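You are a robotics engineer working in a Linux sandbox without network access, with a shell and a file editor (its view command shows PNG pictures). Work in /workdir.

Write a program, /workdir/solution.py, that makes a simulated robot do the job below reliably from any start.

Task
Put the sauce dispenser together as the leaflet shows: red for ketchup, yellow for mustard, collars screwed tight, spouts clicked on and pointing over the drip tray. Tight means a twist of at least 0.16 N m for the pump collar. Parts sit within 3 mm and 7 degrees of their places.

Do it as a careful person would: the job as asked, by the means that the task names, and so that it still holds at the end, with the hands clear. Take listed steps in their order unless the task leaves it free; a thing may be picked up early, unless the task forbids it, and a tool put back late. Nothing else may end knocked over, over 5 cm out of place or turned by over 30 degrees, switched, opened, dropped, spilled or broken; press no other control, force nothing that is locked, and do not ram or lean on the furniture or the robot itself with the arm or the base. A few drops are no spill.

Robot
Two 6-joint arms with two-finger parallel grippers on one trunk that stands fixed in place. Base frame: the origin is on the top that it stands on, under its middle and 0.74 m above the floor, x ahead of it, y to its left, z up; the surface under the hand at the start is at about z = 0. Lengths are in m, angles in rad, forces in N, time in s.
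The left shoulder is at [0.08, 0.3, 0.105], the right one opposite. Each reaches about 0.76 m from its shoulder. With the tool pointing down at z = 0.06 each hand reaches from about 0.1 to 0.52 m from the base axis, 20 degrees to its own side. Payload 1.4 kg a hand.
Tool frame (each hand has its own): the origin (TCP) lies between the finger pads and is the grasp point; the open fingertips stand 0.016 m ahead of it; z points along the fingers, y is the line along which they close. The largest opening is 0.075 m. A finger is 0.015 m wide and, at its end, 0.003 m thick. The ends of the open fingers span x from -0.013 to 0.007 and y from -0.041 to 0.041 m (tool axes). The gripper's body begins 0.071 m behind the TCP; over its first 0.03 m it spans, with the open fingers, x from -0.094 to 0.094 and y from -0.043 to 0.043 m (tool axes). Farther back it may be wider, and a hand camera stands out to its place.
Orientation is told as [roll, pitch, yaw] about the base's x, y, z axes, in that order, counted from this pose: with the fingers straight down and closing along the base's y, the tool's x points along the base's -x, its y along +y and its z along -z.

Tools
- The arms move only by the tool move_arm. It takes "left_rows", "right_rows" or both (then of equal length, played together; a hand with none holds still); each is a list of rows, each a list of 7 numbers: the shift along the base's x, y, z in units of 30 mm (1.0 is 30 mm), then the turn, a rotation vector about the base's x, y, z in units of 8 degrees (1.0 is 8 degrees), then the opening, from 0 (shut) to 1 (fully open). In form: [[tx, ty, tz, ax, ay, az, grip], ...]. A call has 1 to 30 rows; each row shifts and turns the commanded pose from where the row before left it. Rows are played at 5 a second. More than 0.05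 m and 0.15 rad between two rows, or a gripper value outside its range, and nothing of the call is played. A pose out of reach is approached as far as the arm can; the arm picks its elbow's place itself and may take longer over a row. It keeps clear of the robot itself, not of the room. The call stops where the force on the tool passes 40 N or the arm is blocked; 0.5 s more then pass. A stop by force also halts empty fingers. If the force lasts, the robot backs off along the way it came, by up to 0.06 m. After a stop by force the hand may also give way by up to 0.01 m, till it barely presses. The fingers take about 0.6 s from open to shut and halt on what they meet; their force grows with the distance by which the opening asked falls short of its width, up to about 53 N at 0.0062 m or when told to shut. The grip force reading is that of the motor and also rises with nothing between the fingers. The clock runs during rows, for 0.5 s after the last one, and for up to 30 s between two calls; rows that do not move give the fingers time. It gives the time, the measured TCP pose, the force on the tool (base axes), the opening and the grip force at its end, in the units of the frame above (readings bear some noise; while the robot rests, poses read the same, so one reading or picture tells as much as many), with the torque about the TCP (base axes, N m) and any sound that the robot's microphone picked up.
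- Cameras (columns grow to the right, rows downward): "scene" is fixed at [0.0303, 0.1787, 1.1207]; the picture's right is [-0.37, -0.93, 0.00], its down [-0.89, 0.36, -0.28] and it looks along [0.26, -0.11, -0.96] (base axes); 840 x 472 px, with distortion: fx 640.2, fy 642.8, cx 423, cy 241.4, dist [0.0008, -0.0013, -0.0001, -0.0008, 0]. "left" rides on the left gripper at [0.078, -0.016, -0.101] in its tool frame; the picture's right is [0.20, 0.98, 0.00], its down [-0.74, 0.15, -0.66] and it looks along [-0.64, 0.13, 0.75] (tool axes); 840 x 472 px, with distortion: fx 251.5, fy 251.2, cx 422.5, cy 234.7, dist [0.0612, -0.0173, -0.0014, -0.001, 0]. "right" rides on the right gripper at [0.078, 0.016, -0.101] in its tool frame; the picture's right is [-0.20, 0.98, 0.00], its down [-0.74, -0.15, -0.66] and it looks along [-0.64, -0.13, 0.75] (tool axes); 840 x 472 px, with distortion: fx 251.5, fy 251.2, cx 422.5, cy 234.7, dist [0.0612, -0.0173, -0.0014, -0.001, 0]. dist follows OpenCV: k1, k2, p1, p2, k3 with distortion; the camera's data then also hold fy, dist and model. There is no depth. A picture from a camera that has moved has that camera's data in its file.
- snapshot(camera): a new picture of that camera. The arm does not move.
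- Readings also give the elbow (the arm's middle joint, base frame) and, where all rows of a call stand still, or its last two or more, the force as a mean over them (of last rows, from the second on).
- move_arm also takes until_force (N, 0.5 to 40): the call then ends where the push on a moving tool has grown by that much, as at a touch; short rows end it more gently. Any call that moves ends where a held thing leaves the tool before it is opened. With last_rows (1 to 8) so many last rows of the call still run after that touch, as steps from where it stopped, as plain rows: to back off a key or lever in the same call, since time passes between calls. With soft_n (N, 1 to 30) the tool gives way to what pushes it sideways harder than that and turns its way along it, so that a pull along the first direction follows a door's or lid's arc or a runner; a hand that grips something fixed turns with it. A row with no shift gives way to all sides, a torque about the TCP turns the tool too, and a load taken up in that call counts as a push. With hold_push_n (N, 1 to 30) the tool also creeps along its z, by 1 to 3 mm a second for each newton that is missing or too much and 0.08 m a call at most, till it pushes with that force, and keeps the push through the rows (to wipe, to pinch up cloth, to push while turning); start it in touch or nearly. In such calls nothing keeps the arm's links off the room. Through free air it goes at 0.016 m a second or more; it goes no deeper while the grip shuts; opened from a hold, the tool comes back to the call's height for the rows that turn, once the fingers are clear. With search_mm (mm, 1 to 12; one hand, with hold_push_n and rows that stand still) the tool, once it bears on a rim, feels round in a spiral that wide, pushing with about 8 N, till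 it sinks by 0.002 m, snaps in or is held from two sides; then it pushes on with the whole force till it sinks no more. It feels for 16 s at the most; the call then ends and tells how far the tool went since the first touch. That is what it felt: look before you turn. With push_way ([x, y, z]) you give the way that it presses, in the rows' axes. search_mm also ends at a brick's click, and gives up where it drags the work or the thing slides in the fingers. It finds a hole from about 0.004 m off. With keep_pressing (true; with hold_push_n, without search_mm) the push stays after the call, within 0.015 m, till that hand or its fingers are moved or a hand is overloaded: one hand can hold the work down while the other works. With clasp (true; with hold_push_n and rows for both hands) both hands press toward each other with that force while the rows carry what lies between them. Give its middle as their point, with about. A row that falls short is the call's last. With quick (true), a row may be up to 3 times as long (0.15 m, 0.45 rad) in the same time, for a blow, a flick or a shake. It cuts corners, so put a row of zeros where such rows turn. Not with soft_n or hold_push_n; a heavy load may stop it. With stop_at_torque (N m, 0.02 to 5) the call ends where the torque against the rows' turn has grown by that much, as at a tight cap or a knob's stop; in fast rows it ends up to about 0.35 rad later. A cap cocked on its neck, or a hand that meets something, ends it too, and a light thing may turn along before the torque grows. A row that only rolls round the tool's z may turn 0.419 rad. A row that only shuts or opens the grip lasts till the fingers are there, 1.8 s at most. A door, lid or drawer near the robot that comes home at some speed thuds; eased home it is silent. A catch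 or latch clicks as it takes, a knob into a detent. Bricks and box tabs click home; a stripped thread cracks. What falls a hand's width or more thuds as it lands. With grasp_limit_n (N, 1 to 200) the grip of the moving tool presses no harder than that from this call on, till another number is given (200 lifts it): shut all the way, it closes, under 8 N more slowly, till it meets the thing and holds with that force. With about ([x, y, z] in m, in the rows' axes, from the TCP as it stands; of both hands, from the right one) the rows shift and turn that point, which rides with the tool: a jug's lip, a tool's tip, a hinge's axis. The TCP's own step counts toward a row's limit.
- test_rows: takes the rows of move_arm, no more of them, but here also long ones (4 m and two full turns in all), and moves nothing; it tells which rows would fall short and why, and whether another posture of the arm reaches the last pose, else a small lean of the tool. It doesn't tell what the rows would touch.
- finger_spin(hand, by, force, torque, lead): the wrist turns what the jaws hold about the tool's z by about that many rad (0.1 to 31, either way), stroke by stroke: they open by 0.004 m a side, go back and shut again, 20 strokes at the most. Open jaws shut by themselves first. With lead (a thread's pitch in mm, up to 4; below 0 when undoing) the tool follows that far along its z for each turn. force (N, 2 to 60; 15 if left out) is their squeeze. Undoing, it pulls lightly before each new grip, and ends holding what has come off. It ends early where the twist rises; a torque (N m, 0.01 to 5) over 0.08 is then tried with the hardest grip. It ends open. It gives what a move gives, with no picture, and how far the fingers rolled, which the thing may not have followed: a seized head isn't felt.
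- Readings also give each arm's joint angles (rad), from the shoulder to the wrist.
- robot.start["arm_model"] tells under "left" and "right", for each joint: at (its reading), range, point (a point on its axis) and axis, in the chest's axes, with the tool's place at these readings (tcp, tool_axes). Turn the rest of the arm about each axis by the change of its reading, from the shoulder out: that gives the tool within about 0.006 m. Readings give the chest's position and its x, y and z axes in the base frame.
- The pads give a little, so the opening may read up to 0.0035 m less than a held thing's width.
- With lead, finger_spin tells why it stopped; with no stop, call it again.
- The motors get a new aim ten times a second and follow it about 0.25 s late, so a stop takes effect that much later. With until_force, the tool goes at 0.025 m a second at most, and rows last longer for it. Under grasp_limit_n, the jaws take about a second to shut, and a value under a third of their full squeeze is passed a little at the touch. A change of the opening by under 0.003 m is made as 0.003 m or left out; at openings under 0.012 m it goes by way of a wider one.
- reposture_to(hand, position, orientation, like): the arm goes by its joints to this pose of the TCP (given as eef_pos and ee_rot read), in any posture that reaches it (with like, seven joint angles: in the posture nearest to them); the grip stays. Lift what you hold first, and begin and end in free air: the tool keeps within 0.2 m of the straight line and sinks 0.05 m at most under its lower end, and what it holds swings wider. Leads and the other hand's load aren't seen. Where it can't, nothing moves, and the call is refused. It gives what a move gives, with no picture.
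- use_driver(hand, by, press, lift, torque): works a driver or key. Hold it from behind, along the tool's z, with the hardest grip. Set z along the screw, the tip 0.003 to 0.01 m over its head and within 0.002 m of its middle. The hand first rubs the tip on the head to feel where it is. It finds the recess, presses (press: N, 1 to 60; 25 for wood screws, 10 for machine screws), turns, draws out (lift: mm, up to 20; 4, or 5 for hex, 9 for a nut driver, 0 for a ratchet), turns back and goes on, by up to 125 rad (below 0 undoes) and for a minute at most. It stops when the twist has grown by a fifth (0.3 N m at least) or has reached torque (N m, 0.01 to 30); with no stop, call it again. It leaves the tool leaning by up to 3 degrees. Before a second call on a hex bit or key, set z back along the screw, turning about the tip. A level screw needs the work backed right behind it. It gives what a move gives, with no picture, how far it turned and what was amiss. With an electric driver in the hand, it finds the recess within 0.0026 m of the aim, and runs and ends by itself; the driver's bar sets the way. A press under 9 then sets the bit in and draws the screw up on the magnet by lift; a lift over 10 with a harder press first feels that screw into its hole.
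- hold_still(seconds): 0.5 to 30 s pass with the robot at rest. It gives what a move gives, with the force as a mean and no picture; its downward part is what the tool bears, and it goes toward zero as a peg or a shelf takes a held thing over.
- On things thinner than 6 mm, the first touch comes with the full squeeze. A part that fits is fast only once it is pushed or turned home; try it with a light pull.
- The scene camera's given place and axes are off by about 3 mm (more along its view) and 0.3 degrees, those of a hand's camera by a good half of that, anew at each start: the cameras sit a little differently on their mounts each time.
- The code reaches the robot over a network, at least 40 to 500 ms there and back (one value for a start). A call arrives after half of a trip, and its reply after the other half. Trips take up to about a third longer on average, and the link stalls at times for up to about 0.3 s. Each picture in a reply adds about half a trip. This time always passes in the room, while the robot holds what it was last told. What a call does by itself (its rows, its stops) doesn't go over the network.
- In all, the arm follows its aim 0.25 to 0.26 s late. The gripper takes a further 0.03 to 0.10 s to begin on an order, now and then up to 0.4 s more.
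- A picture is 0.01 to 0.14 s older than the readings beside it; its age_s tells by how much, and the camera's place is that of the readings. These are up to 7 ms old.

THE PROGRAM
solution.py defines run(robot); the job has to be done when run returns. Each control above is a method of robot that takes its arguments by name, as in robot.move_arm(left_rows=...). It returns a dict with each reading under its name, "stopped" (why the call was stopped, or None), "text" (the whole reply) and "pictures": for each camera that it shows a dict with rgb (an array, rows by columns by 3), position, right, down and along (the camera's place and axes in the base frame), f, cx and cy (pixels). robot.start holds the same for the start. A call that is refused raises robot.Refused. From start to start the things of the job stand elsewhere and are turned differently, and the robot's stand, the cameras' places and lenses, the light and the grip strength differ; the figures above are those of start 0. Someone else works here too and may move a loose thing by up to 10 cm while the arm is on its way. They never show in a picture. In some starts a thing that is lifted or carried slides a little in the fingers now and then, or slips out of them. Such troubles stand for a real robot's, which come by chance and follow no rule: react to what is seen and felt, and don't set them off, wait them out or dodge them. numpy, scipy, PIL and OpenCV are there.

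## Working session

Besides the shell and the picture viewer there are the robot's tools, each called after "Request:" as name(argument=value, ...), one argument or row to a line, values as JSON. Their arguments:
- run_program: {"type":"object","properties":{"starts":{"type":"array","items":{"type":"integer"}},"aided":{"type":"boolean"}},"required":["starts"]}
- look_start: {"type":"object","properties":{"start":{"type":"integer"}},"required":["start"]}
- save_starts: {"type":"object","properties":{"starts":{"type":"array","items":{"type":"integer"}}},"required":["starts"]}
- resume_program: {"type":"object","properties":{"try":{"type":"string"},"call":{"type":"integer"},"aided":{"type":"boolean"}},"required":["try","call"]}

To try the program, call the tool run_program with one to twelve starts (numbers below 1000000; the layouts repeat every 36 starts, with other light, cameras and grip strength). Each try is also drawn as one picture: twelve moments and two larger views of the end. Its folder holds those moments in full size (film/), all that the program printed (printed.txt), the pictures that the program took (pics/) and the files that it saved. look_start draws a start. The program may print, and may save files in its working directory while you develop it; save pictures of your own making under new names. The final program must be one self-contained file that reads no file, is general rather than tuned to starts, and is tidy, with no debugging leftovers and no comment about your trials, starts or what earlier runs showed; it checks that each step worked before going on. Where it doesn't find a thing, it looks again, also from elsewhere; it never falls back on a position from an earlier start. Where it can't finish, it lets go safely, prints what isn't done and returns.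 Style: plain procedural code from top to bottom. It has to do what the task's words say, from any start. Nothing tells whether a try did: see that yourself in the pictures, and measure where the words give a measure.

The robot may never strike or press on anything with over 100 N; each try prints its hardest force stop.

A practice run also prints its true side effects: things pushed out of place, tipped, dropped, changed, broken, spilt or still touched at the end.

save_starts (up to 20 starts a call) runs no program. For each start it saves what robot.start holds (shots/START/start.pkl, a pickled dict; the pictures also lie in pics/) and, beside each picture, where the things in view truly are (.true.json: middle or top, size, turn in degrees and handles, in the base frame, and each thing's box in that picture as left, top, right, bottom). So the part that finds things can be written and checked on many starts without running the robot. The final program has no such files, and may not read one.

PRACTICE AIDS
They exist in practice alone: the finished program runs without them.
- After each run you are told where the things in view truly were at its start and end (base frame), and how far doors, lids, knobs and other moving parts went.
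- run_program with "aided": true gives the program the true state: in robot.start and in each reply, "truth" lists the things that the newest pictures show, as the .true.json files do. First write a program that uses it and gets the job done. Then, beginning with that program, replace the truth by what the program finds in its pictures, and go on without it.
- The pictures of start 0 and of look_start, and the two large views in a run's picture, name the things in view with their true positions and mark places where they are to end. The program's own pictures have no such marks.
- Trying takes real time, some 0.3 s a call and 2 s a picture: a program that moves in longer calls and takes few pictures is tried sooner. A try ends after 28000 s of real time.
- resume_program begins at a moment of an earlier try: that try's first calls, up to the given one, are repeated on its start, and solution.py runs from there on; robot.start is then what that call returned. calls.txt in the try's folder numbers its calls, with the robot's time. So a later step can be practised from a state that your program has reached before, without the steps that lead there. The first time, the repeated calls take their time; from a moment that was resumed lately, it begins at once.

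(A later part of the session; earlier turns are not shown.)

```bash
cd /workdir; ls -la . src old runs v | head -120; wc -l src/*.py
```

```text
.:
total 516
drwxr-xr-x  9 agent agent   4096 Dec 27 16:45 .
drwxr-xr-x 22 root  root    4096 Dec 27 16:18 ..
-rw-r--r--  1 agent agent   2956 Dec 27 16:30 ba.py
-rw-r--r--  1 agent agent   1110 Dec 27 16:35 ba2.py
-rw-r--r--  1 agent agent   1462 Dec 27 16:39 ba3.py
-rw-r--r--  1 agent agent  17335 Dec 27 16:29 cal1.pkl
-rw-r--r--  1 agent agent 159532 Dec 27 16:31 cal2.pkl
-rw-r--r--  1 agent agent 122208 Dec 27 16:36 cal3.pkl
-rw-r--r--  1 agent agent 128293 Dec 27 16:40 cal4.pkl
-rw-r--r--  1 agent agent   5240 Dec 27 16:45 calib.py
-rw-r--r--  1 agent agent   1474 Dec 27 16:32 errm.py
-rw-r--r--  1 agent agent   1740 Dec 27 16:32 exp.py
-rw-r--r--  1 agent agent    925 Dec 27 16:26 lg.py
-rw-r--r--  1 agent agent   1521 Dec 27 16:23 maps.py
-rw-r--r--  1 agent agent    486 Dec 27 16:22 mont.py
drwxr-xr-x  2 agent agent   4096 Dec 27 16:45 old
drwxr-xr-x  2 agent agent   4096 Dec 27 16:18 pics
drwxr-xr-x  8 agent agent   4096 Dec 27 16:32 runs
drwxr-xr-x 38 agent agent   4096 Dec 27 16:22 shots
-rw-r--r--  1 agent agent   5867 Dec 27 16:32 solution.py
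drwxr-xr-x  2 agent agent   4096 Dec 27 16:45 src
drwxr-xr-x  3 agent agent   4096 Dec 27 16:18 start0
-rw-r--r--  1 agent agent    906 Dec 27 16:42 t.py
-rw-r--r--  1 agent agent   1090 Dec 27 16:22 tr.py
drwxr-xr-x  2 agent agent   4096 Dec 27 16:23 v

old:
total 24
drwxr-xr-x 2 agent agent 4096 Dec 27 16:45 .
drwxr-xr-x 9 agent agent 4096 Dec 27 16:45 ..
-rw-r--r-- 1 agent agent 2073 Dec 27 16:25 kin.py
-rw-r--r-- 1 agent agent 2054 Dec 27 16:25 mot0.py
-rw-r--r-- 1 agent agent 4425 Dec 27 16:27 vis0.py

runs:
total 32
drwxr-xr-x 8 agent agent 4096 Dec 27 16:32 .
drwxr-xr-x 9 agent agent 4096 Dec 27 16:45 ..
drwxr-xr-x 3 agent agent 4096 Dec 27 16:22 003_start4
drwxr-xr-x 4 agent agent 4096 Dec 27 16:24 004_start4
drwxr-xr-x 4 agent agent 4096 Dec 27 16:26 005_start21
drwxr-xr-x 4 agent agent 4096 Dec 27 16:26 005_start4
drwxr-xr-x 4 agent agent 4096 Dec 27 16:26 005_start40
drwxr-xr-x 4 agent agent 4096 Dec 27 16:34 006_start4

src:
total 44
drwxr-xr-x 2 agent agent 4096 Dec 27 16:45 .
drwxr-xr-x 9 agent agent 4096 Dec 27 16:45 ..
-rw-r--r-- 1 agent agent 2044 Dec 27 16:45 a_head.py
-rw-r--r-- 1 agent agent 6447 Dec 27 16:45 b_shapes.py
-rw-r--r-- 1 agent agent 5219 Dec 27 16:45 c_arm.py
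-rw-r--r-- 1 agent agent 4609 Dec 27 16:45 d_motion.py
-rw-r--r-- 1 agent agent 7743 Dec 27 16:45 e_sight.py

v:
total 7832
drwxr-xr-x 2 agent agent    4096 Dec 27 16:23 .
drwxr-xr-x 9 agent agent    4096 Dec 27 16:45 ..
-rw-r--r-- 1 agent agent 1427380 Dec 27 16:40 a.png
-rw-r--r-- 1 agent agent 1385468 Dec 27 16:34 b.png
-rw-r--r-- 1 agent agent 3432793 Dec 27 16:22 c.png
-rw-r--r-- 1 agent agent 1281351 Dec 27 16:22 l.png
-rw-r--r-- 1 agent agent  154537 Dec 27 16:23 m0.png
-rw-r--r-- 1 agent agent  154242 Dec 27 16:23 m1.png
-rw-r--r-- 1 agent agent  160428 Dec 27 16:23 m2.png
   71 src/a_head.py
  145 src/b_shapes.py
  108 src/c_arm.py
  107 src/d_motion.py
  159 src/e_sight.py
  590 total
```

```bash
cd /workdir; cat src/a_head.py src/b_shapes.py src/c_arm.py
```

```text
"""Assembles the sauce dispenser in the leaflet's order.

Poses are 4x4 matrices in a frame whose z = 0 is the table top. The scene camera maps
the table, the hand cameras calibrate the arms on that map, and every part is then
picked, lined up over its place by sight, fitted and checked.
"""
from types import SimpleNamespace

import cv2
import numpy as np
from scipy.spatial.transform import Rotation

MM, DEG = 0.001, np.pi / 180
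SIDE = {"left": 1.0, "right": -1.0}
S = SimpleNamespace()  # all that the program knows about the robot and the table


# ---------------------------------------------------------------- geometry

def shift(x=0.0, y=0.0, z=0.0):
    T = np.tile(np.eye(4), np.broadcast(x, y, z).shape + (1, 1))
    T[..., 0, 3], T[..., 1, 3], T[..., 2, 3] = x, y, z
    return T


def turn(axis, angle):
    i, j = {"x": (1, 2), "y": (2, 0), "z": (0, 1)}[axis]
    T = np.tile(np.eye(4), np.shape(angle) + (1, 1))
    T[..., i, i] = T[..., j, j] = np.cos(angle)
    T[..., j, i], T[..., i, j] = np.sin(angle), -np.sin(angle)
    return T


def pose(place, axes):
    T = shift(*place)
    T[:3, :3] = axes
    return T


def apply(T, points):
    return points @ np.swapaxes(T[..., :3, :3], -1, -2) + (T[..., None, :3, 3] if T.ndim > 2 else T[:3, 3])


def nudged(T, step):
    """T shifted by step[:3] and turned about its own origin by step[3:], in the outer axes."""
    return pose(T[:3, 3] + step[:3], cv2.Rodrigues(np.array(step[3:], float))[0] @ T[:3, :3])


def difference(T, origin):
    """The step that nudges origin to T."""
    return np.r_[T[:3, 3] - origin[:3, 3], Rotation.from_matrix(T[:3, :3] @ origin[:3, :3].T).as_rotvec()]


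def axes_along(direction):
    z = direction / norm(direction)
    x = np.cross([0, 1, 0] if abs(z[1]) < 0.9 else [1, 0, 0], z)
    x /= norm(x)
    return np.array([x, np.cross(z, x), z]).T


def heading(T):
    return np.arctan2(T[1, 0], T[0, 0])


def leaning(T):
    return np.arccos(np.clip(T[2, 2], -1, 1))


inv, norm = np.linalg.inv, np.linalg.norm
DOWN = turn("y", np.pi)


# ---------------------------------------------------------------- the parts' shapes (mm)

def solid(form, T, size):
    return SimpleNamespace(form=form, T=T, back=inv(T), size=np.array(size, float) * MM)


def cylinder(radius, z0, z1, x=0, y=0, top=None):
    return solid("cylinder", shift(x * MM, y * MM, z0 * MM), [radius, top or radius, z1 - z0])


def tube(radius, a, b):
    along = np.subtract(b, a)
    return solid("cylinder", pose(np.multiply(a, MM), axes_along(along)), [radius, radius, norm(along)])


def box(low, high):
    return solid("box", shift(*np.add(low, high) / 2 * MM), np.subtract(high, low) / 2)


def ring(radius, z, x=0, y=0):
    return solid("ring", shift(x * MM, y * MM, z * MM), [radius])


SHAPES = {
    "dispenser": [box([-115, -18.4, 0], [115, 81.6, 90]), box([-99, -81.3, 0], [99, -18.4, 9])]
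    + [s for x in (-60, 60) for s in (cylinder(24, 90, 104, x, 31.6), ring(18.4, 104, x, 31.6))],
    "tray": [box([-94, -24, 1], [94, 24, 22])],
    "barrel": [cylinder(18, 2.3, 75), cylinder(23, 75, 79), cylinder(18, 79, 97), ring(13.9, 97),
               cylinder(15.8, 0, 2.3, top=18)],
    "ball": [solid("sphere", shift(z=9.5 * MM), [9.5])],
    "spring": [cylinder(13, 0, 40)],
    "plunger": [cylinder(13, 0, 16), cylinder(6.5, 16, 80)],
    "collar": [cylinder(29, 0, 18.7), cylinder(29, 18.7, 23, top=23.7), cylinder(23.7, 23, 40), ring(7.4, 40)],
    "spout": [cylinder(17, 0, 26), cylinder(17, 26, 30, top=14), tube(4.2, [0, 0, 19.5], [0, -73, 19.5]),
              tube(4.2, [0, -73, 19.5], [0, -81, 9.3])],
    "rest": [box([-50, -20, 0], [50, 20, 14])],
}
LABELS = {"red": box([-105, -18.7, 50], [-15, -18.4, 75]), "yellow": box([15, -18.7, 50], [105, -18.4, 75])}
SHAPES["dispenser"] += LABELS.values()
NECKS = {"red": shift(-60 * MM, 31.6 * MM), "yellow": shift(60 * MM, 31.6 * MM)}

ANGLES = (np.arange(48) + 0.5) * 2 * np.pi / 48
CIRCLE = np.c_[np.cos(ANGLES), np.sin(ANGLES), 0 * ANGLES]
CORNERS = np.array([[x, y, z] for x in (-1, 1) for y in (-1, 1) for z in (-1, 1)], float)


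def corners(s):
    """Points whose convex hull is the solid."""
    if s.form == "box":
        return apply(s.T, CORNERS * s.size)
    if s.form == "sphere":
        return apply(s.T, np.vstack([CIRCLE[::3] * np.cos(a) + [0, 0, np.sin(a)] for a in np.arange(-3, 4) / 2]) * s.size)
    if s.form == "ring":
        return apply(s.T, CIRCLE[::2] * s.size)
    return apply(s.T, np.vstack([CIRCLE[::2] * s.size[0], CIRCLE[::2] * s.size[1] + [0, 0, s.size[2]]]))


HULLS = {kind: [corners(s) for s in shape if s.form != "ring"] for kind, shape in SHAPES.items()}
POINTS = {kind: np.vstack(hulls) for kind, hulls in HULLS.items()}
MIDDLE = {kind: (points.min(0) + points.max(0)) / 2 for kind, points in POINTS.items()}
RADIUS = {kind: norm(points - MIDDLE[kind], axis=1).max() for kind, points in POINTS.items()}


def distance_to(kind, points):
    """Signed distance of points (in the part's frame) from the part."""
    nearest = np.full(points.shape[:-1], np.inf)
    for s in SHAPES[kind]:
        if s.form == "ring":
            continue
        p = apply(s.back, points)
        if s.form == "box":
            d = abs(p) - s.size
        elif s.form == "sphere":
            d = norm(p, axis=-1, keepdims=True) - s.size
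        else:
            d = np.stack([norm(p[..., :2], axis=-1) - s.size[:2].max(), abs(p[..., 2] - s.size[2] / 2) - s.size[2] / 2], -1)
        nearest = np.minimum(nearest, norm(np.maximum(d, 0), axis=-1) + np.minimum(d.max(-1), 0))
    return nearest


def hides(kind, points, eye):
    """Which points the part hides from the eye (all in the part's frame)."""
    hidden = np.zeros(len(points), bool)
    for s in SHAPES[kind]:
        if s.form == "ring":
            continue
        p = apply(s.back, points)
        ray = apply(s.back, eye) - p + 1e-12
        enter, leave = np.zeros(len(p)), np.ones(len(p))
        slabs = []
        if s.form == "box":
            slabs = [(k, 2e-5 - s.size[k], s.size[k] - 2e-5) for k in range(3)]
        else:
            n = 3 if s.form == "sphere" else 2
            a, b = (ray[:, :n] ** 2).sum(1), (p[:, :n] * ray[:, :n]).sum(1)
            root = np.sqrt(np.maximum(b * b - a * ((p[:, :n] ** 2).sum(1) - (s.size[:2].min() - 2e-4) ** 2), 0))
            enter, leave = np.maximum(enter, (-b - root) / a), np.minimum(leave, (root - b) / a)
            if n == 2:
                slabs = [(2, 2e-5, s.size[2] - 2e-5)]
        for k, low, high in slabs:
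            t0, t1 = (low - p[:, k]) / ray[:, k], (high - p[:, k]) / ray[:, k]
            enter, leave = np.maximum(enter, np.minimum(t0, t1)), np.minimum(leave, np.maximum(t0, t1))
        hidden |= leave > enter + 1e-6
    return hidden


def outline(kind, eye):
    """The part's edges and silhouette as seen from the eye: points, and steps to their neighbours."""
    points, steps = [], []
    for s in SHAPES[kind]:
        e = apply(s.back, eye)
        rings, lines = [], []
        if s.form == "ring":
            rings = [CIRCLE * s.size]
        elif s.form == "sphere":
            k = s.size[0] / norm(e)
            rings = [(CIRCLE * np.sqrt(1 - k * k) + [0, 0, k]) * s.size @ axes_along(e).T]
        elif s.form == "box":
            lines = [(a * s.size, b * s.size) for a in CORNERS for b in CORNERS if (b >= a).all() and (b - a).sum() == 2]
        else:
            rings = [CIRCLE * s.size[0], CIRCLE * s.size[1] + [0, 0, s.size[2]]]
            for side in (-1, 1):
                a = np.arctan2(e[1], e[0]) + side * np.arccos(min(1, s.size[0] / (norm(e[:2]) + 1e-9)))
                out = np.array([np.cos(a), np.sin(a), 0])
                lines.append((out * s.size[0], out * s.size[1] + [0, 0, s.size[2]]))
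        for r in rings:
            points.append(apply(s.T, r))
            steps.append((np.roll(r, -1, 0) - np.roll(r, 1, 0)) / 2 @ s.T[:3, :3].T)
        for a, b in lines:
            n = min(int(norm(b - a) / (2.5 * MM)), 40)
            if n:
                points.append(apply(s.T, a + (b - a) * (np.arange(n)[:, None] + 0.5) / n))
                steps.append(np.tile(s.T[:3, :3] @ (b - a) / n, (n, 1)))
    return np.vstack(points), np.vstack(steps)


def new_thing(kind, colour, T):
    """state is loose, held or fitted; a fitted part's seat is its pose on the dispenser."""
    return SimpleNamespace(kind=kind, colour=colour, T=T, state="loose", seat=None)


def middle_of(thing):
    return apply(thing.T, MIDDLE[thing.kind])


# ---------------------------------------------------------------- the arms

# Joints: base, shoulder, elbow, wrist pitch, wrist yaw, roll.
SHOULDER, UPPER_ARM, FOREARM, FOREARM_BEND, WRIST = shift(0.02, 0, 0.1053), 0.264, 0.2522, 0.2405, 0.0742
TCP_ON_WRIST = shift(0.0445, 0, 0.166)
JOINT_LOW = np.array([-2.58, -1.535, 0.3, -1.535, -1.535, -2.059])
JOINT_HIGH = np.array([2.58, 2.059, 3.05, 1.535, 1.535, 2.059])
FRICTION = np.array([6, 14, 21, 23, 17, 18]) * 1e-3  # how far each joint trails its command
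DROOP = np.array([0, 2, -5, 0, 0, 0]) * 1e-3
STIFFNESS = np.array([80, 80, 80, 10, 10, 10.0])
SAG = np.array([0.4, 0.4, 0.7]) * DEG
FULL_OPENING = 0.075
# Calibration of an arm: joint offsets, shift of its base, shift and turn of its camera.
ARM_DOUBT = np.r_[np.array([0.5, 0.5, 0.5, 3, 3, 3]) * DEG, [15 * MM] * 3, [1.5 * MM] * 3, [0.2 * DEG] * 3]


def base_of(hand):
    return np.array([0.06, 0.3 * SIDE[hand], 0.0])


def links(hand, q):
    """Frames at the shoulder, the elbow, the wrist's pitch joint, its middle, and the tool."""
    shoulder = shift(*base_of(hand)) @ turn("z", q[..., 0]) @ SHOULDER @ turn("y", q[..., 1])
    elbow = shoulder @ shift(z=UPPER_ARM) @ turn("y", q[..., 2] - FOREARM_BEND)
    pitch = elbow @ shift(z=FOREARM) @ turn("y", q[..., 3] + FOREARM_BEND)
    wrist = pitch @ shift(z=WRIST)
    return shoulder, elbow, pitch, wrist, wrist @ turn("x", -q[..., 4]) @ turn("z", -q[..., 5]) @ TCP_ON_WRIST


def solve_joints(hand, T):
    """Inverse of links(); NaN where the pose is out of reach."""
    w = (T @ inv(TCP_ON_WRIST))[..., :3, 3] - base_of(hand)
    swing = np.arctan2(w[..., 1], w[..., 0])
    local = turn("z", -swing) @ T
    pitch = np.arctan2(local[..., 0, 2], local[..., 2, 2]) % (2 * np.pi)
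    x = np.hypot(w[..., 0], w[..., 1]) - SHOULDER[0, 3] - WRIST * np.sin(pitch)
    z = w[..., 2] - SHOULDER[2, 3] - WRIST * np.cos(pitch)
    cosine = (x * x + z * z - UPPER_ARM ** 2 - FOREARM ** 2) / (2 * UPPER_ARM * FOREARM)
    bend = np.arccos(np.where(abs(cosine) < 1, cosine, np.nan))
    lift = np.arctan2(x, z) - np.arctan2(FOREARM * np.sin(bend), UPPER_ARM + FOREARM * np.cos(bend))
    return np.stack([swing, lift, bend + FOREARM_BEND, pitch - lift - bend - FOREARM_BEND,
                     np.arcsin(np.clip(local[..., 1, 2], -1, 1)), -np.arctan2(local[..., 1, 0], local[..., 1, 1])], -1)


def joint_room(q):
    return np.nan_to_num(np.minimum(q - JOINT_LOW, JOINT_HIGH - q).min(-1), nan=-1.0)


def joint_error(q, calibration):
    """True joint angles less the read ones."""
    lever = np.sin(np.cumsum(q[..., 1:4], -1) - [0, FOREARM_BEND, 0])
    error = np.zeros(q.shape) + calibration[:6]
    error[..., 1:4] += SAG * lever @ np.array([[0.6, 0, 0], [0.4, 1, 0], [0, 0, 1]])
    return error


def true_links(hand, q, calibration=None):
    calibration = S.calibration[hand] if calibration is None else calibration
    return [shift(*calibration[6:9]) @ T for T in links(hand, q + joint_error(q, calibration))]


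def tool_at(hand, q):
    return true_links(hand, q)[-1]


def joints_for(hand, T):
    """The joint readings at which the tool truly stands at T."""
    calibration = S.calibration[hand]
    q = solve_joints(hand, shift(*-calibration[6:9]) @ T)
    return q - joint_error(q - joint_error(q, calibration), calibration)


def camera_at(hand, q, calibration):
    return true_links(hand, q, calibration)[-1] @ nudged(S.mount[hand], calibration[9:])


def jacobian(hand, q, point):
    """How a point that rides on the tool moves with each joint."""
    places = apply(tool_at(hand, q + np.vstack([np.zeros(6), np.eye(6) * 1e-5])), point[None])[:, 0]
    return (places[1:] - places[0]).T / 1e-5


# Balls (x, y, z, radius in mm) that fill the robot. A finger's y counts from its pad.
FINGER_BALLS = np.array([[2, 1, 12, 4], [2, 1, 3, 5], [-7, 1, 2, 5], [1, 2, -12, 7], [-14, 2, -12, 7],
                         [-2, 5, -28, 10], [-20, 5, -28, 10], [-5, 10, -45, 13], [-28, 10, -45, 13],
                         [-7, 12, -60, 14], [-30, 12, -60, 14], [-55, 12, -62, 14]]) * MM
BODY_BALLS = np.array([[x, y, -80, 18] for x in (-10, -44, -78) for y in (-28, 0, 28)]
                      + [[-44.5, 0, z, 34] for z in (-112, -140, -170)]
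                      + [[84, -17, -107, 17], [52, -12, -114, 11], [25, -8, -120, 11], [0, -4, -125, 11]]) * MM
LINK_BALLS = [np.array(balls) * MM for balls in (
    [[0, 0, -50, 48], [0, 0, 0, 50], [0, 0, 60, 42], [0, 0, 115, 38], [0, 0, 170, 42], [0, 0, 220, 52]],
    [[0, 0, 0, 54], [-40, 0, 40, 45], [-45, 0, 90, 38], [-32, 0, 140, 36], [-18, 0, 190, 38]],
    [[0, 0, 0, 46]], [[-55, 0, -5, 42]])]
ARM_BALL_COUNT = sum(len(balls) for balls in LINK_BALLS)
TRUNK_BALLS = np.array([[0, 0, 15, 52]] + [[0, 0, z, 42 if z < 120 else 30] for z in range(60, 900, 30)]) * MM


def hand_balls(hand, opening):
    finger = FINGER_BALLS + [0, opening / 2, 0, 0]
    return np.vstack([finger, finger * [1, -1, 1, 1], BODY_BALLS * [1, SIDE[hand], 1, 1]])


def arm_balls(hand, q, on_tool):
    groups = LINK_BALLS + [on_tool]
    centres = [apply(T, balls[:, :3]) for T, balls in zip(true_links(hand, q), groups)]
    return np.concatenate(centres, -2), np.concatenate([balls[:, 3] for balls in groups])
```

```bash
cd /workdir; cat src/d_motion.py src/e_sight.py
```

```text
# ---------------------------------------------------------------- moving

def read_pose(reply, hand):
    axes = Rotation.from_euler("xyz", reply[hand + "_ee_rot"]).as_matrix()
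    return pose(reply[hand + "_eef_pos"], axes) @ DOWN


def take_readings(reply):
    S.reply = reply
    S.heard += reply["text"].lower().count("click")
    for hand in SIDE:
        S.q[hand] = solve_joints(hand, read_pose(reply, hand))
        S.opening[hand] = reply[hand + "_opening"]
        if S.held[hand]:
            S.held[hand].T = tool_now(hand) @ S.held[hand].in_hand


def tool_now(hand):
    return tool_at(hand, S.q[hand])


def rows_through(hand, commands):
    """Rows of move_arm that take the commanded joint angles through the given ones."""
    rows, before = [], S.command[hand]
    for q in np.clip(commands, JOINT_LOW + 0.004, JOINT_HIGH - 0.004):
        whole = difference(links(hand, q)[-1], links(hand, before)[-1])
        count = int(max(norm(whole[:3]) / 0.045, norm(whole[3:]) / 0.14)) + 1
        poses = links(hand, np.linspace(before, q, count + 1))[-1]
        for a, b in zip(poses, poses[1:]):
            step = difference(b, a)
            rows.append([*map(float, step[:3] / 0.03), *map(float, step[3:] / (8 * DEG)), S.grip[hand]])
        before = q
    S.command[hand] = before
    return rows


def send(hand, commands, **options):
    """Plays joint commands. False if the call was cut short; the command is then no longer known."""
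    rows = rows_through(hand, commands)
    for k in range(0, len(rows), 30):
        take_readings(S.robot.move_arm(**{hand + "_rows": rows[k:k + 30]}, **options))
        if S.reply["stopped"] or (abs(S.q[hand] - S.command[hand]) > 0.35).any():
            S.command[hand], S.synced[hand] = S.q[hand].copy(), False
            return False
    return True


def resync(hand):
    """In free air: commands the pose that the hand has, so that the command is known again."""
    q = np.clip(S.q[hand], JOINT_LOW + 0.05, JOINT_HIGH - 0.05)
    T = links(hand, q)[-1]
    angles = Rotation.from_matrix((T @ inv(DOWN))[:3, :3]).as_euler("xyz")
    try:
        take_readings(S.robot.reposture_to(hand=hand, position=T[:3, 3].tolist(), orientation=angles.tolist(),
                                           like=S.reply[hand + "_joint angles"]))
    except S.robot.Refused:
        return
    S.command[hand], S.synced[hand] = q, True


def follow(hand, path, push=None, **options):
    """Moves along a path of joint readings, each joint's command leading it by its friction.

    A joint that goes on in the direction in which it is already pulled keeps the lead it has.
    push (joint offsets) is added on top, to press on something.
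    """
    before = S.q[hand]
    lead = np.clip(S.command[hand] - before - DROOP - S.push[hand], -1.7 * FRICTION, 1.7 * FRICTION)
    S.push[hand] = np.zeros(6) if push is None else push
    commands = []
    for q in path:
        way = np.sign(q - before) * (abs(q - before) > 3e-4)
        lead = np.where((way != 0) & (way * lead < 0.6 * FRICTION), 0.9 * way * FRICTION, lead)
        commands.append(q + lead + DROOP + S.push[hand])
        before = np.where(way != 0, q, before)
    return send(hand, commands, **options)


def glide(hand, goal, step=12 * MM, **options):
    """Moves the tool to the goal in a straight line. False if that can't be done."""
    start = tool_now(hand)
    whole = difference(goal, start)
    count = int(max(norm(whole[:3]) / step, norm(whole[3:]) / (6 * step))) + 1
    path = joints_for(hand, np.array([nudged(start, whole * k / count) for k in range(1, count + 1)]))
    return joint_room(path).min() > -0.03 and follow(hand, path, **options)


def settle(hand, goal, point=np.zeros(3), within=0.6 * MM, tries=6):
    """Brings a point of the tool to where it lies at the goal pose. Gives what is left of the way."""
    for attempt in range(tries + 1):
        now = tool_now(hand)
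        left = apply(goal, point) - apply(now, point)
        askew = norm(difference(goal, now)[3:]) > 1.0 * DEG
        if attempt == tries or (norm(left * [1, 1, 0.6]) < within and not askew):
            return left
        if askew or norm(left) > 8 * MM:
            glide(hand, goal)
        else:
            step = np.linalg.solve(jacobian(hand, S.q[hand], point)[:, :3], left)
            follow(hand, [S.q[hand] + np.r_[np.clip(step, -0.05, 0.05), 0, 0, 0]])


def set_grip(hand, opening, force=200):
    S.grip[hand] = float(np.clip(opening / FULL_OPENING, 0, 1))
    take_readings(S.robot.move_arm(**{hand + "_rows": [[0.0] * 6 + [S.grip[hand]]] * 2}, grasp_limit_n=force))


# ---------------------------------------------------------------- pictures

FINGER_HULLS = [np.array(points) * MM for points in (
    [[7, 0, 16], [7, 3, 16], [-4, 0, 15], [-4, 3, 15], [8, 0, -15], [8, 7, -15], [-22, 0, -15], [-22, 7, -15]],
    [[8, 0, -15], [8, 7, -15], [-22, 0, -15], [-22, 7, -15], [8, 25, -53], [8, 26, -70], [8, 0, -70], [-55, 0, -70],
     [-55, 26, -70]])]
BODY_HULL = corners(box([-94, -48, -110], [8, 48, -63]))


def camera_pose(picture):
    return pose(picture["position"], np.array([picture["right"], picture["down"], picture["along"]]).T)


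def project(view, points):
    p = (points - view.T[:3, 3]) @ view.T[:3, :3]
    xy = p[..., :2] / np.maximum(p[..., 2:], 1e-3)
    x, y = xy[..., 0], xy[..., 1]
    k1, k2, p1, p2, k3 = view.dist
    r2 = np.minimum(x * x + y * y, 4.2)
    scale = 1 + r2 * (k1 + r2 * (k2 + r2 * k3))
    bent = np.stack([x * scale + 2 * p1 * x * y + p2 * (r2 + 2 * x * x),
                     y * scale + p1 * (r2 + 2 * y * y) + 2 * p2 * x * y], -1)
    return np.clip(bent * view.f + view.centre, -3000, 3000)


def at_pixels(image, pixels, outside=0):
    x, y = np.round(pixels[..., 0]).astype(int), np.round(pixels[..., 1]).astype(int)
    inside = (x >= 2) & (y >= 2) & (x < image.shape[1] - 2) & (y < image.shape[0] - 2)
    return np.where(inside, image[y * inside, x * inside], outside)


def paint(mask, pixels):
    cv2.fillConvexPoly(mask, cv2.convexHull(np.round(pixels * 16).astype(np.int32)), 1, shift=4)


def robot_mask(view):
    """The pixels that the robot may cover."""
    mask = np.zeros(view.image.shape[:2], np.uint8)
    groups = [(TRUNK_BALLS[:, :3], TRUNK_BALLS[:, 3])]
    for hand in SIDE:
        centres, radii = arm_balls(hand, S.q[hand], hand_balls(hand, S.opening[hand]))
        if hand == view.camera:
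            tool = view.T @ inv(nudged(S.mount[hand], S.calibration[hand][9:]))
            fingers = [(hull + [0, S.opening[hand] / 2, 0]) * [1, s, 1] for hull in FINGER_HULLS for s in (-1, 1)]
            for hull in fingers + [BODY_HULL]:
                paint(mask, project(view, apply(tool, hull)))
            centres, radii = centres[:6], radii[:6]
        else:
            radii = radii + 6 * MM
        groups.append((centres, radii))
        plate = base_of(hand) + CORNERS * [0.04, 0.105, 0.002]
        if ((plate - view.T[:3, 3]) @ view.T[:3, 2]).min() > 0.02:
            paint(mask, project(view, plate))
    for centres, radii in groups:
        for centre, radius in zip(centres - view.T[:3, 3], radii):
            if centre @ view.T[:3, 2] > 1.2 * radius:
                rim = CIRCLE[::3] @ axes_along(centre).T * radius / np.sqrt(1 - (radius / norm(centre)) ** 2)
                paint(mask, project(view, view.T[:3, 3] + centre + rim))
    return cv2.dilate(mask, np.ones((3, 3) if view.camera == "scene" else (7, 7))) > 0


def view_of(camera, picture):
    view = SimpleNamespace(camera=camera, image=cv2.GaussianBlur(picture["rgb"].astype(np.float32), (0, 0), 0.6),
                           f=np.array([picture["f"], picture.get("fy", picture["f"])]),
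                           centre=np.array([picture["cx"], picture["cy"]]), dist=picture.get("dist", np.zeros(5)),
                           given=camera_pose(picture), colours=None)
    if camera == "scene":
        view.T = nudged(view.given, S.scene_error)
    else:
        view.q = S.q[camera] = solve_joints(camera, view.given @ inv(S.mount[camera]))
        view.T = camera_at(camera, view.q, S.calibration[camera])
        if S.held[camera]:
            S.held[camera].T = tool_now(camera) @ S.held[camera].in_hand
    view.robot = robot_mask(view)
    return view


def look(camera):
    return view_of(camera, S.robot.snapshot(camera=camera)["pictures"][camera])


# ---------------------------------------------------------------- fitting shapes to edges

def in_the_way(view, points, but):
    """Which points other things hide."""
    eye, hidden = view.T[:3, 3], np.zeros(len(points), bool)
    rays = (points - eye) / norm(points - eye, axis=1, keepdims=True)
    for thing in S.things:
        near = norm(np.cross(rays, middle_of(thing) - eye), axis=1) < RADIUS[thing.kind]
        if thing is not but and near.any():
            back = inv(thing.T)
            hidden[near] |= hides(thing.kind, apply(back, points[near]), apply(back, eye))
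    return hidden


def edge_offsets(view, pixels, normals, reach):
    """Along each normal: the distance to the likeliest edge in the picture, and its strength."""
    pitch = 0.5 if reach <= 6 else 1.0
    along = np.arange(-reach - 1, reach + 1.01, pitch)
    profile = 0
    for side in (-1, 0, 1):
        grid = ((pixels + side * normals[:, ::-1] * [1, -1])[:, None] + along[:, None] * normals[:, None]).astype(np.float32)
        profile = profile + cv2.remap(view.image, grid, None, cv2.INTER_LINEAR, borderMode=cv2.BORDER_REPLICATE) / 3
    slope = norm(profile[:, 2:] - profile[:, :-2], axis=2) / (2 * pitch)
    before, here, after, along = slope[:, :-2], slope[:, 1:-1], slope[:, 2:], along[2:-2]
    merit = ((here >= before) & (here > after)) * np.sqrt(here) * np.exp(-(along / reach) ** 2)
    best = np.arange(len(pixels)), merit.argmax(1)
    a, b, c = before[best], here[best], after[best]
    return along[best[1]] + pitch * np.clip(0.5 * (a - c) / np.minimum(a - 2 * b + c, -1e-6), -0.5, 0.5), b * (merit[best] > 0)


def edge_terms(view, thing, T, reach):
    """For the thing's visible edges at pose T: how they move with the pose, and where the picture has them."""
    back = inv(T)
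    local, steps = outline(thing.kind, apply(back, view.T[:3, 3]))
    points, steps = apply(T, local), steps @ T[:3, :3].T
    pixels = project(view, points)
    tangents = (project(view, points + 0.1 * steps) - pixels) * 10
    length = norm(tangents, axis=1) + 1e-9
    facing = ~hides(thing.kind, local, apply(back, view.T[:3, 3]))
    seen = facing & ~at_pixels(view.robot, pixels, True)
    seen[seen] = ~in_the_way(view, points[seen], thing)
    if seen.sum() < 8:
        return None
    share = length[seen].sum() / length[facing].sum()
    points, pixels, length = points[seen], pixels[seen], length[seen]
    normals = tangents[seen][:, ::-1] * [1, -1] / length[:, None]
    pull = np.stack([((project(view, points + 1e-5 * e) - pixels) * normals).sum(1) / 1e-5 for e in np.eye(3)], 1)
    offsets, strength = edge_offsets(view, pixels, normals, reach)
    spacing = np.minimum(length / 3, 1)
    return SimpleNamespace(J=np.c_[pull, np.cross(points - T[:3, 3], pull)], offsets=offsets, pixels=pixels, share=share,
                           weights=spacing * np.minimum(strength / 8, 1) ** 2 / 0.6 ** 2,
                           match=np.average((abs(offsets) < 0.9) & (strength > 3), weights=spacing))


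def robust(terms, residuals, reach):
    return terms.weights / (1 + (residuals / (0.35 * reach)) ** 2) ** 2


def refine(view, thing, T, doubt, prior=None, reaches=(5, 3, 2, 2), axes=np.eye(3)):
    """Fits the thing's pose to the picture's edges; doubt is its spread about prior, in the given axes.

    Gives the pose and the share of its visible edges that the picture confirms.
    """
    prior = T if prior is None else prior
    frame = np.kron(np.eye(2), axes)
    belief = frame @ np.diag(1 / np.square(doubt)) @ frame.T
    for reach in reaches:
        terms = edge_terms(view, thing, T, reach)
        if terms is None:
            return T, 0.0
        step = np.zeros(6)
        for _ in range(4):
            weighted = terms.J.T * robust(terms, terms.offsets - terms.J @ step, reach)
            step = np.linalg.solve(weighted @ terms.J + belief, weighted @ terms.offsets - belief @ difference(T, prior))
        T = nudged(T, step)
    return T, terms.match
```

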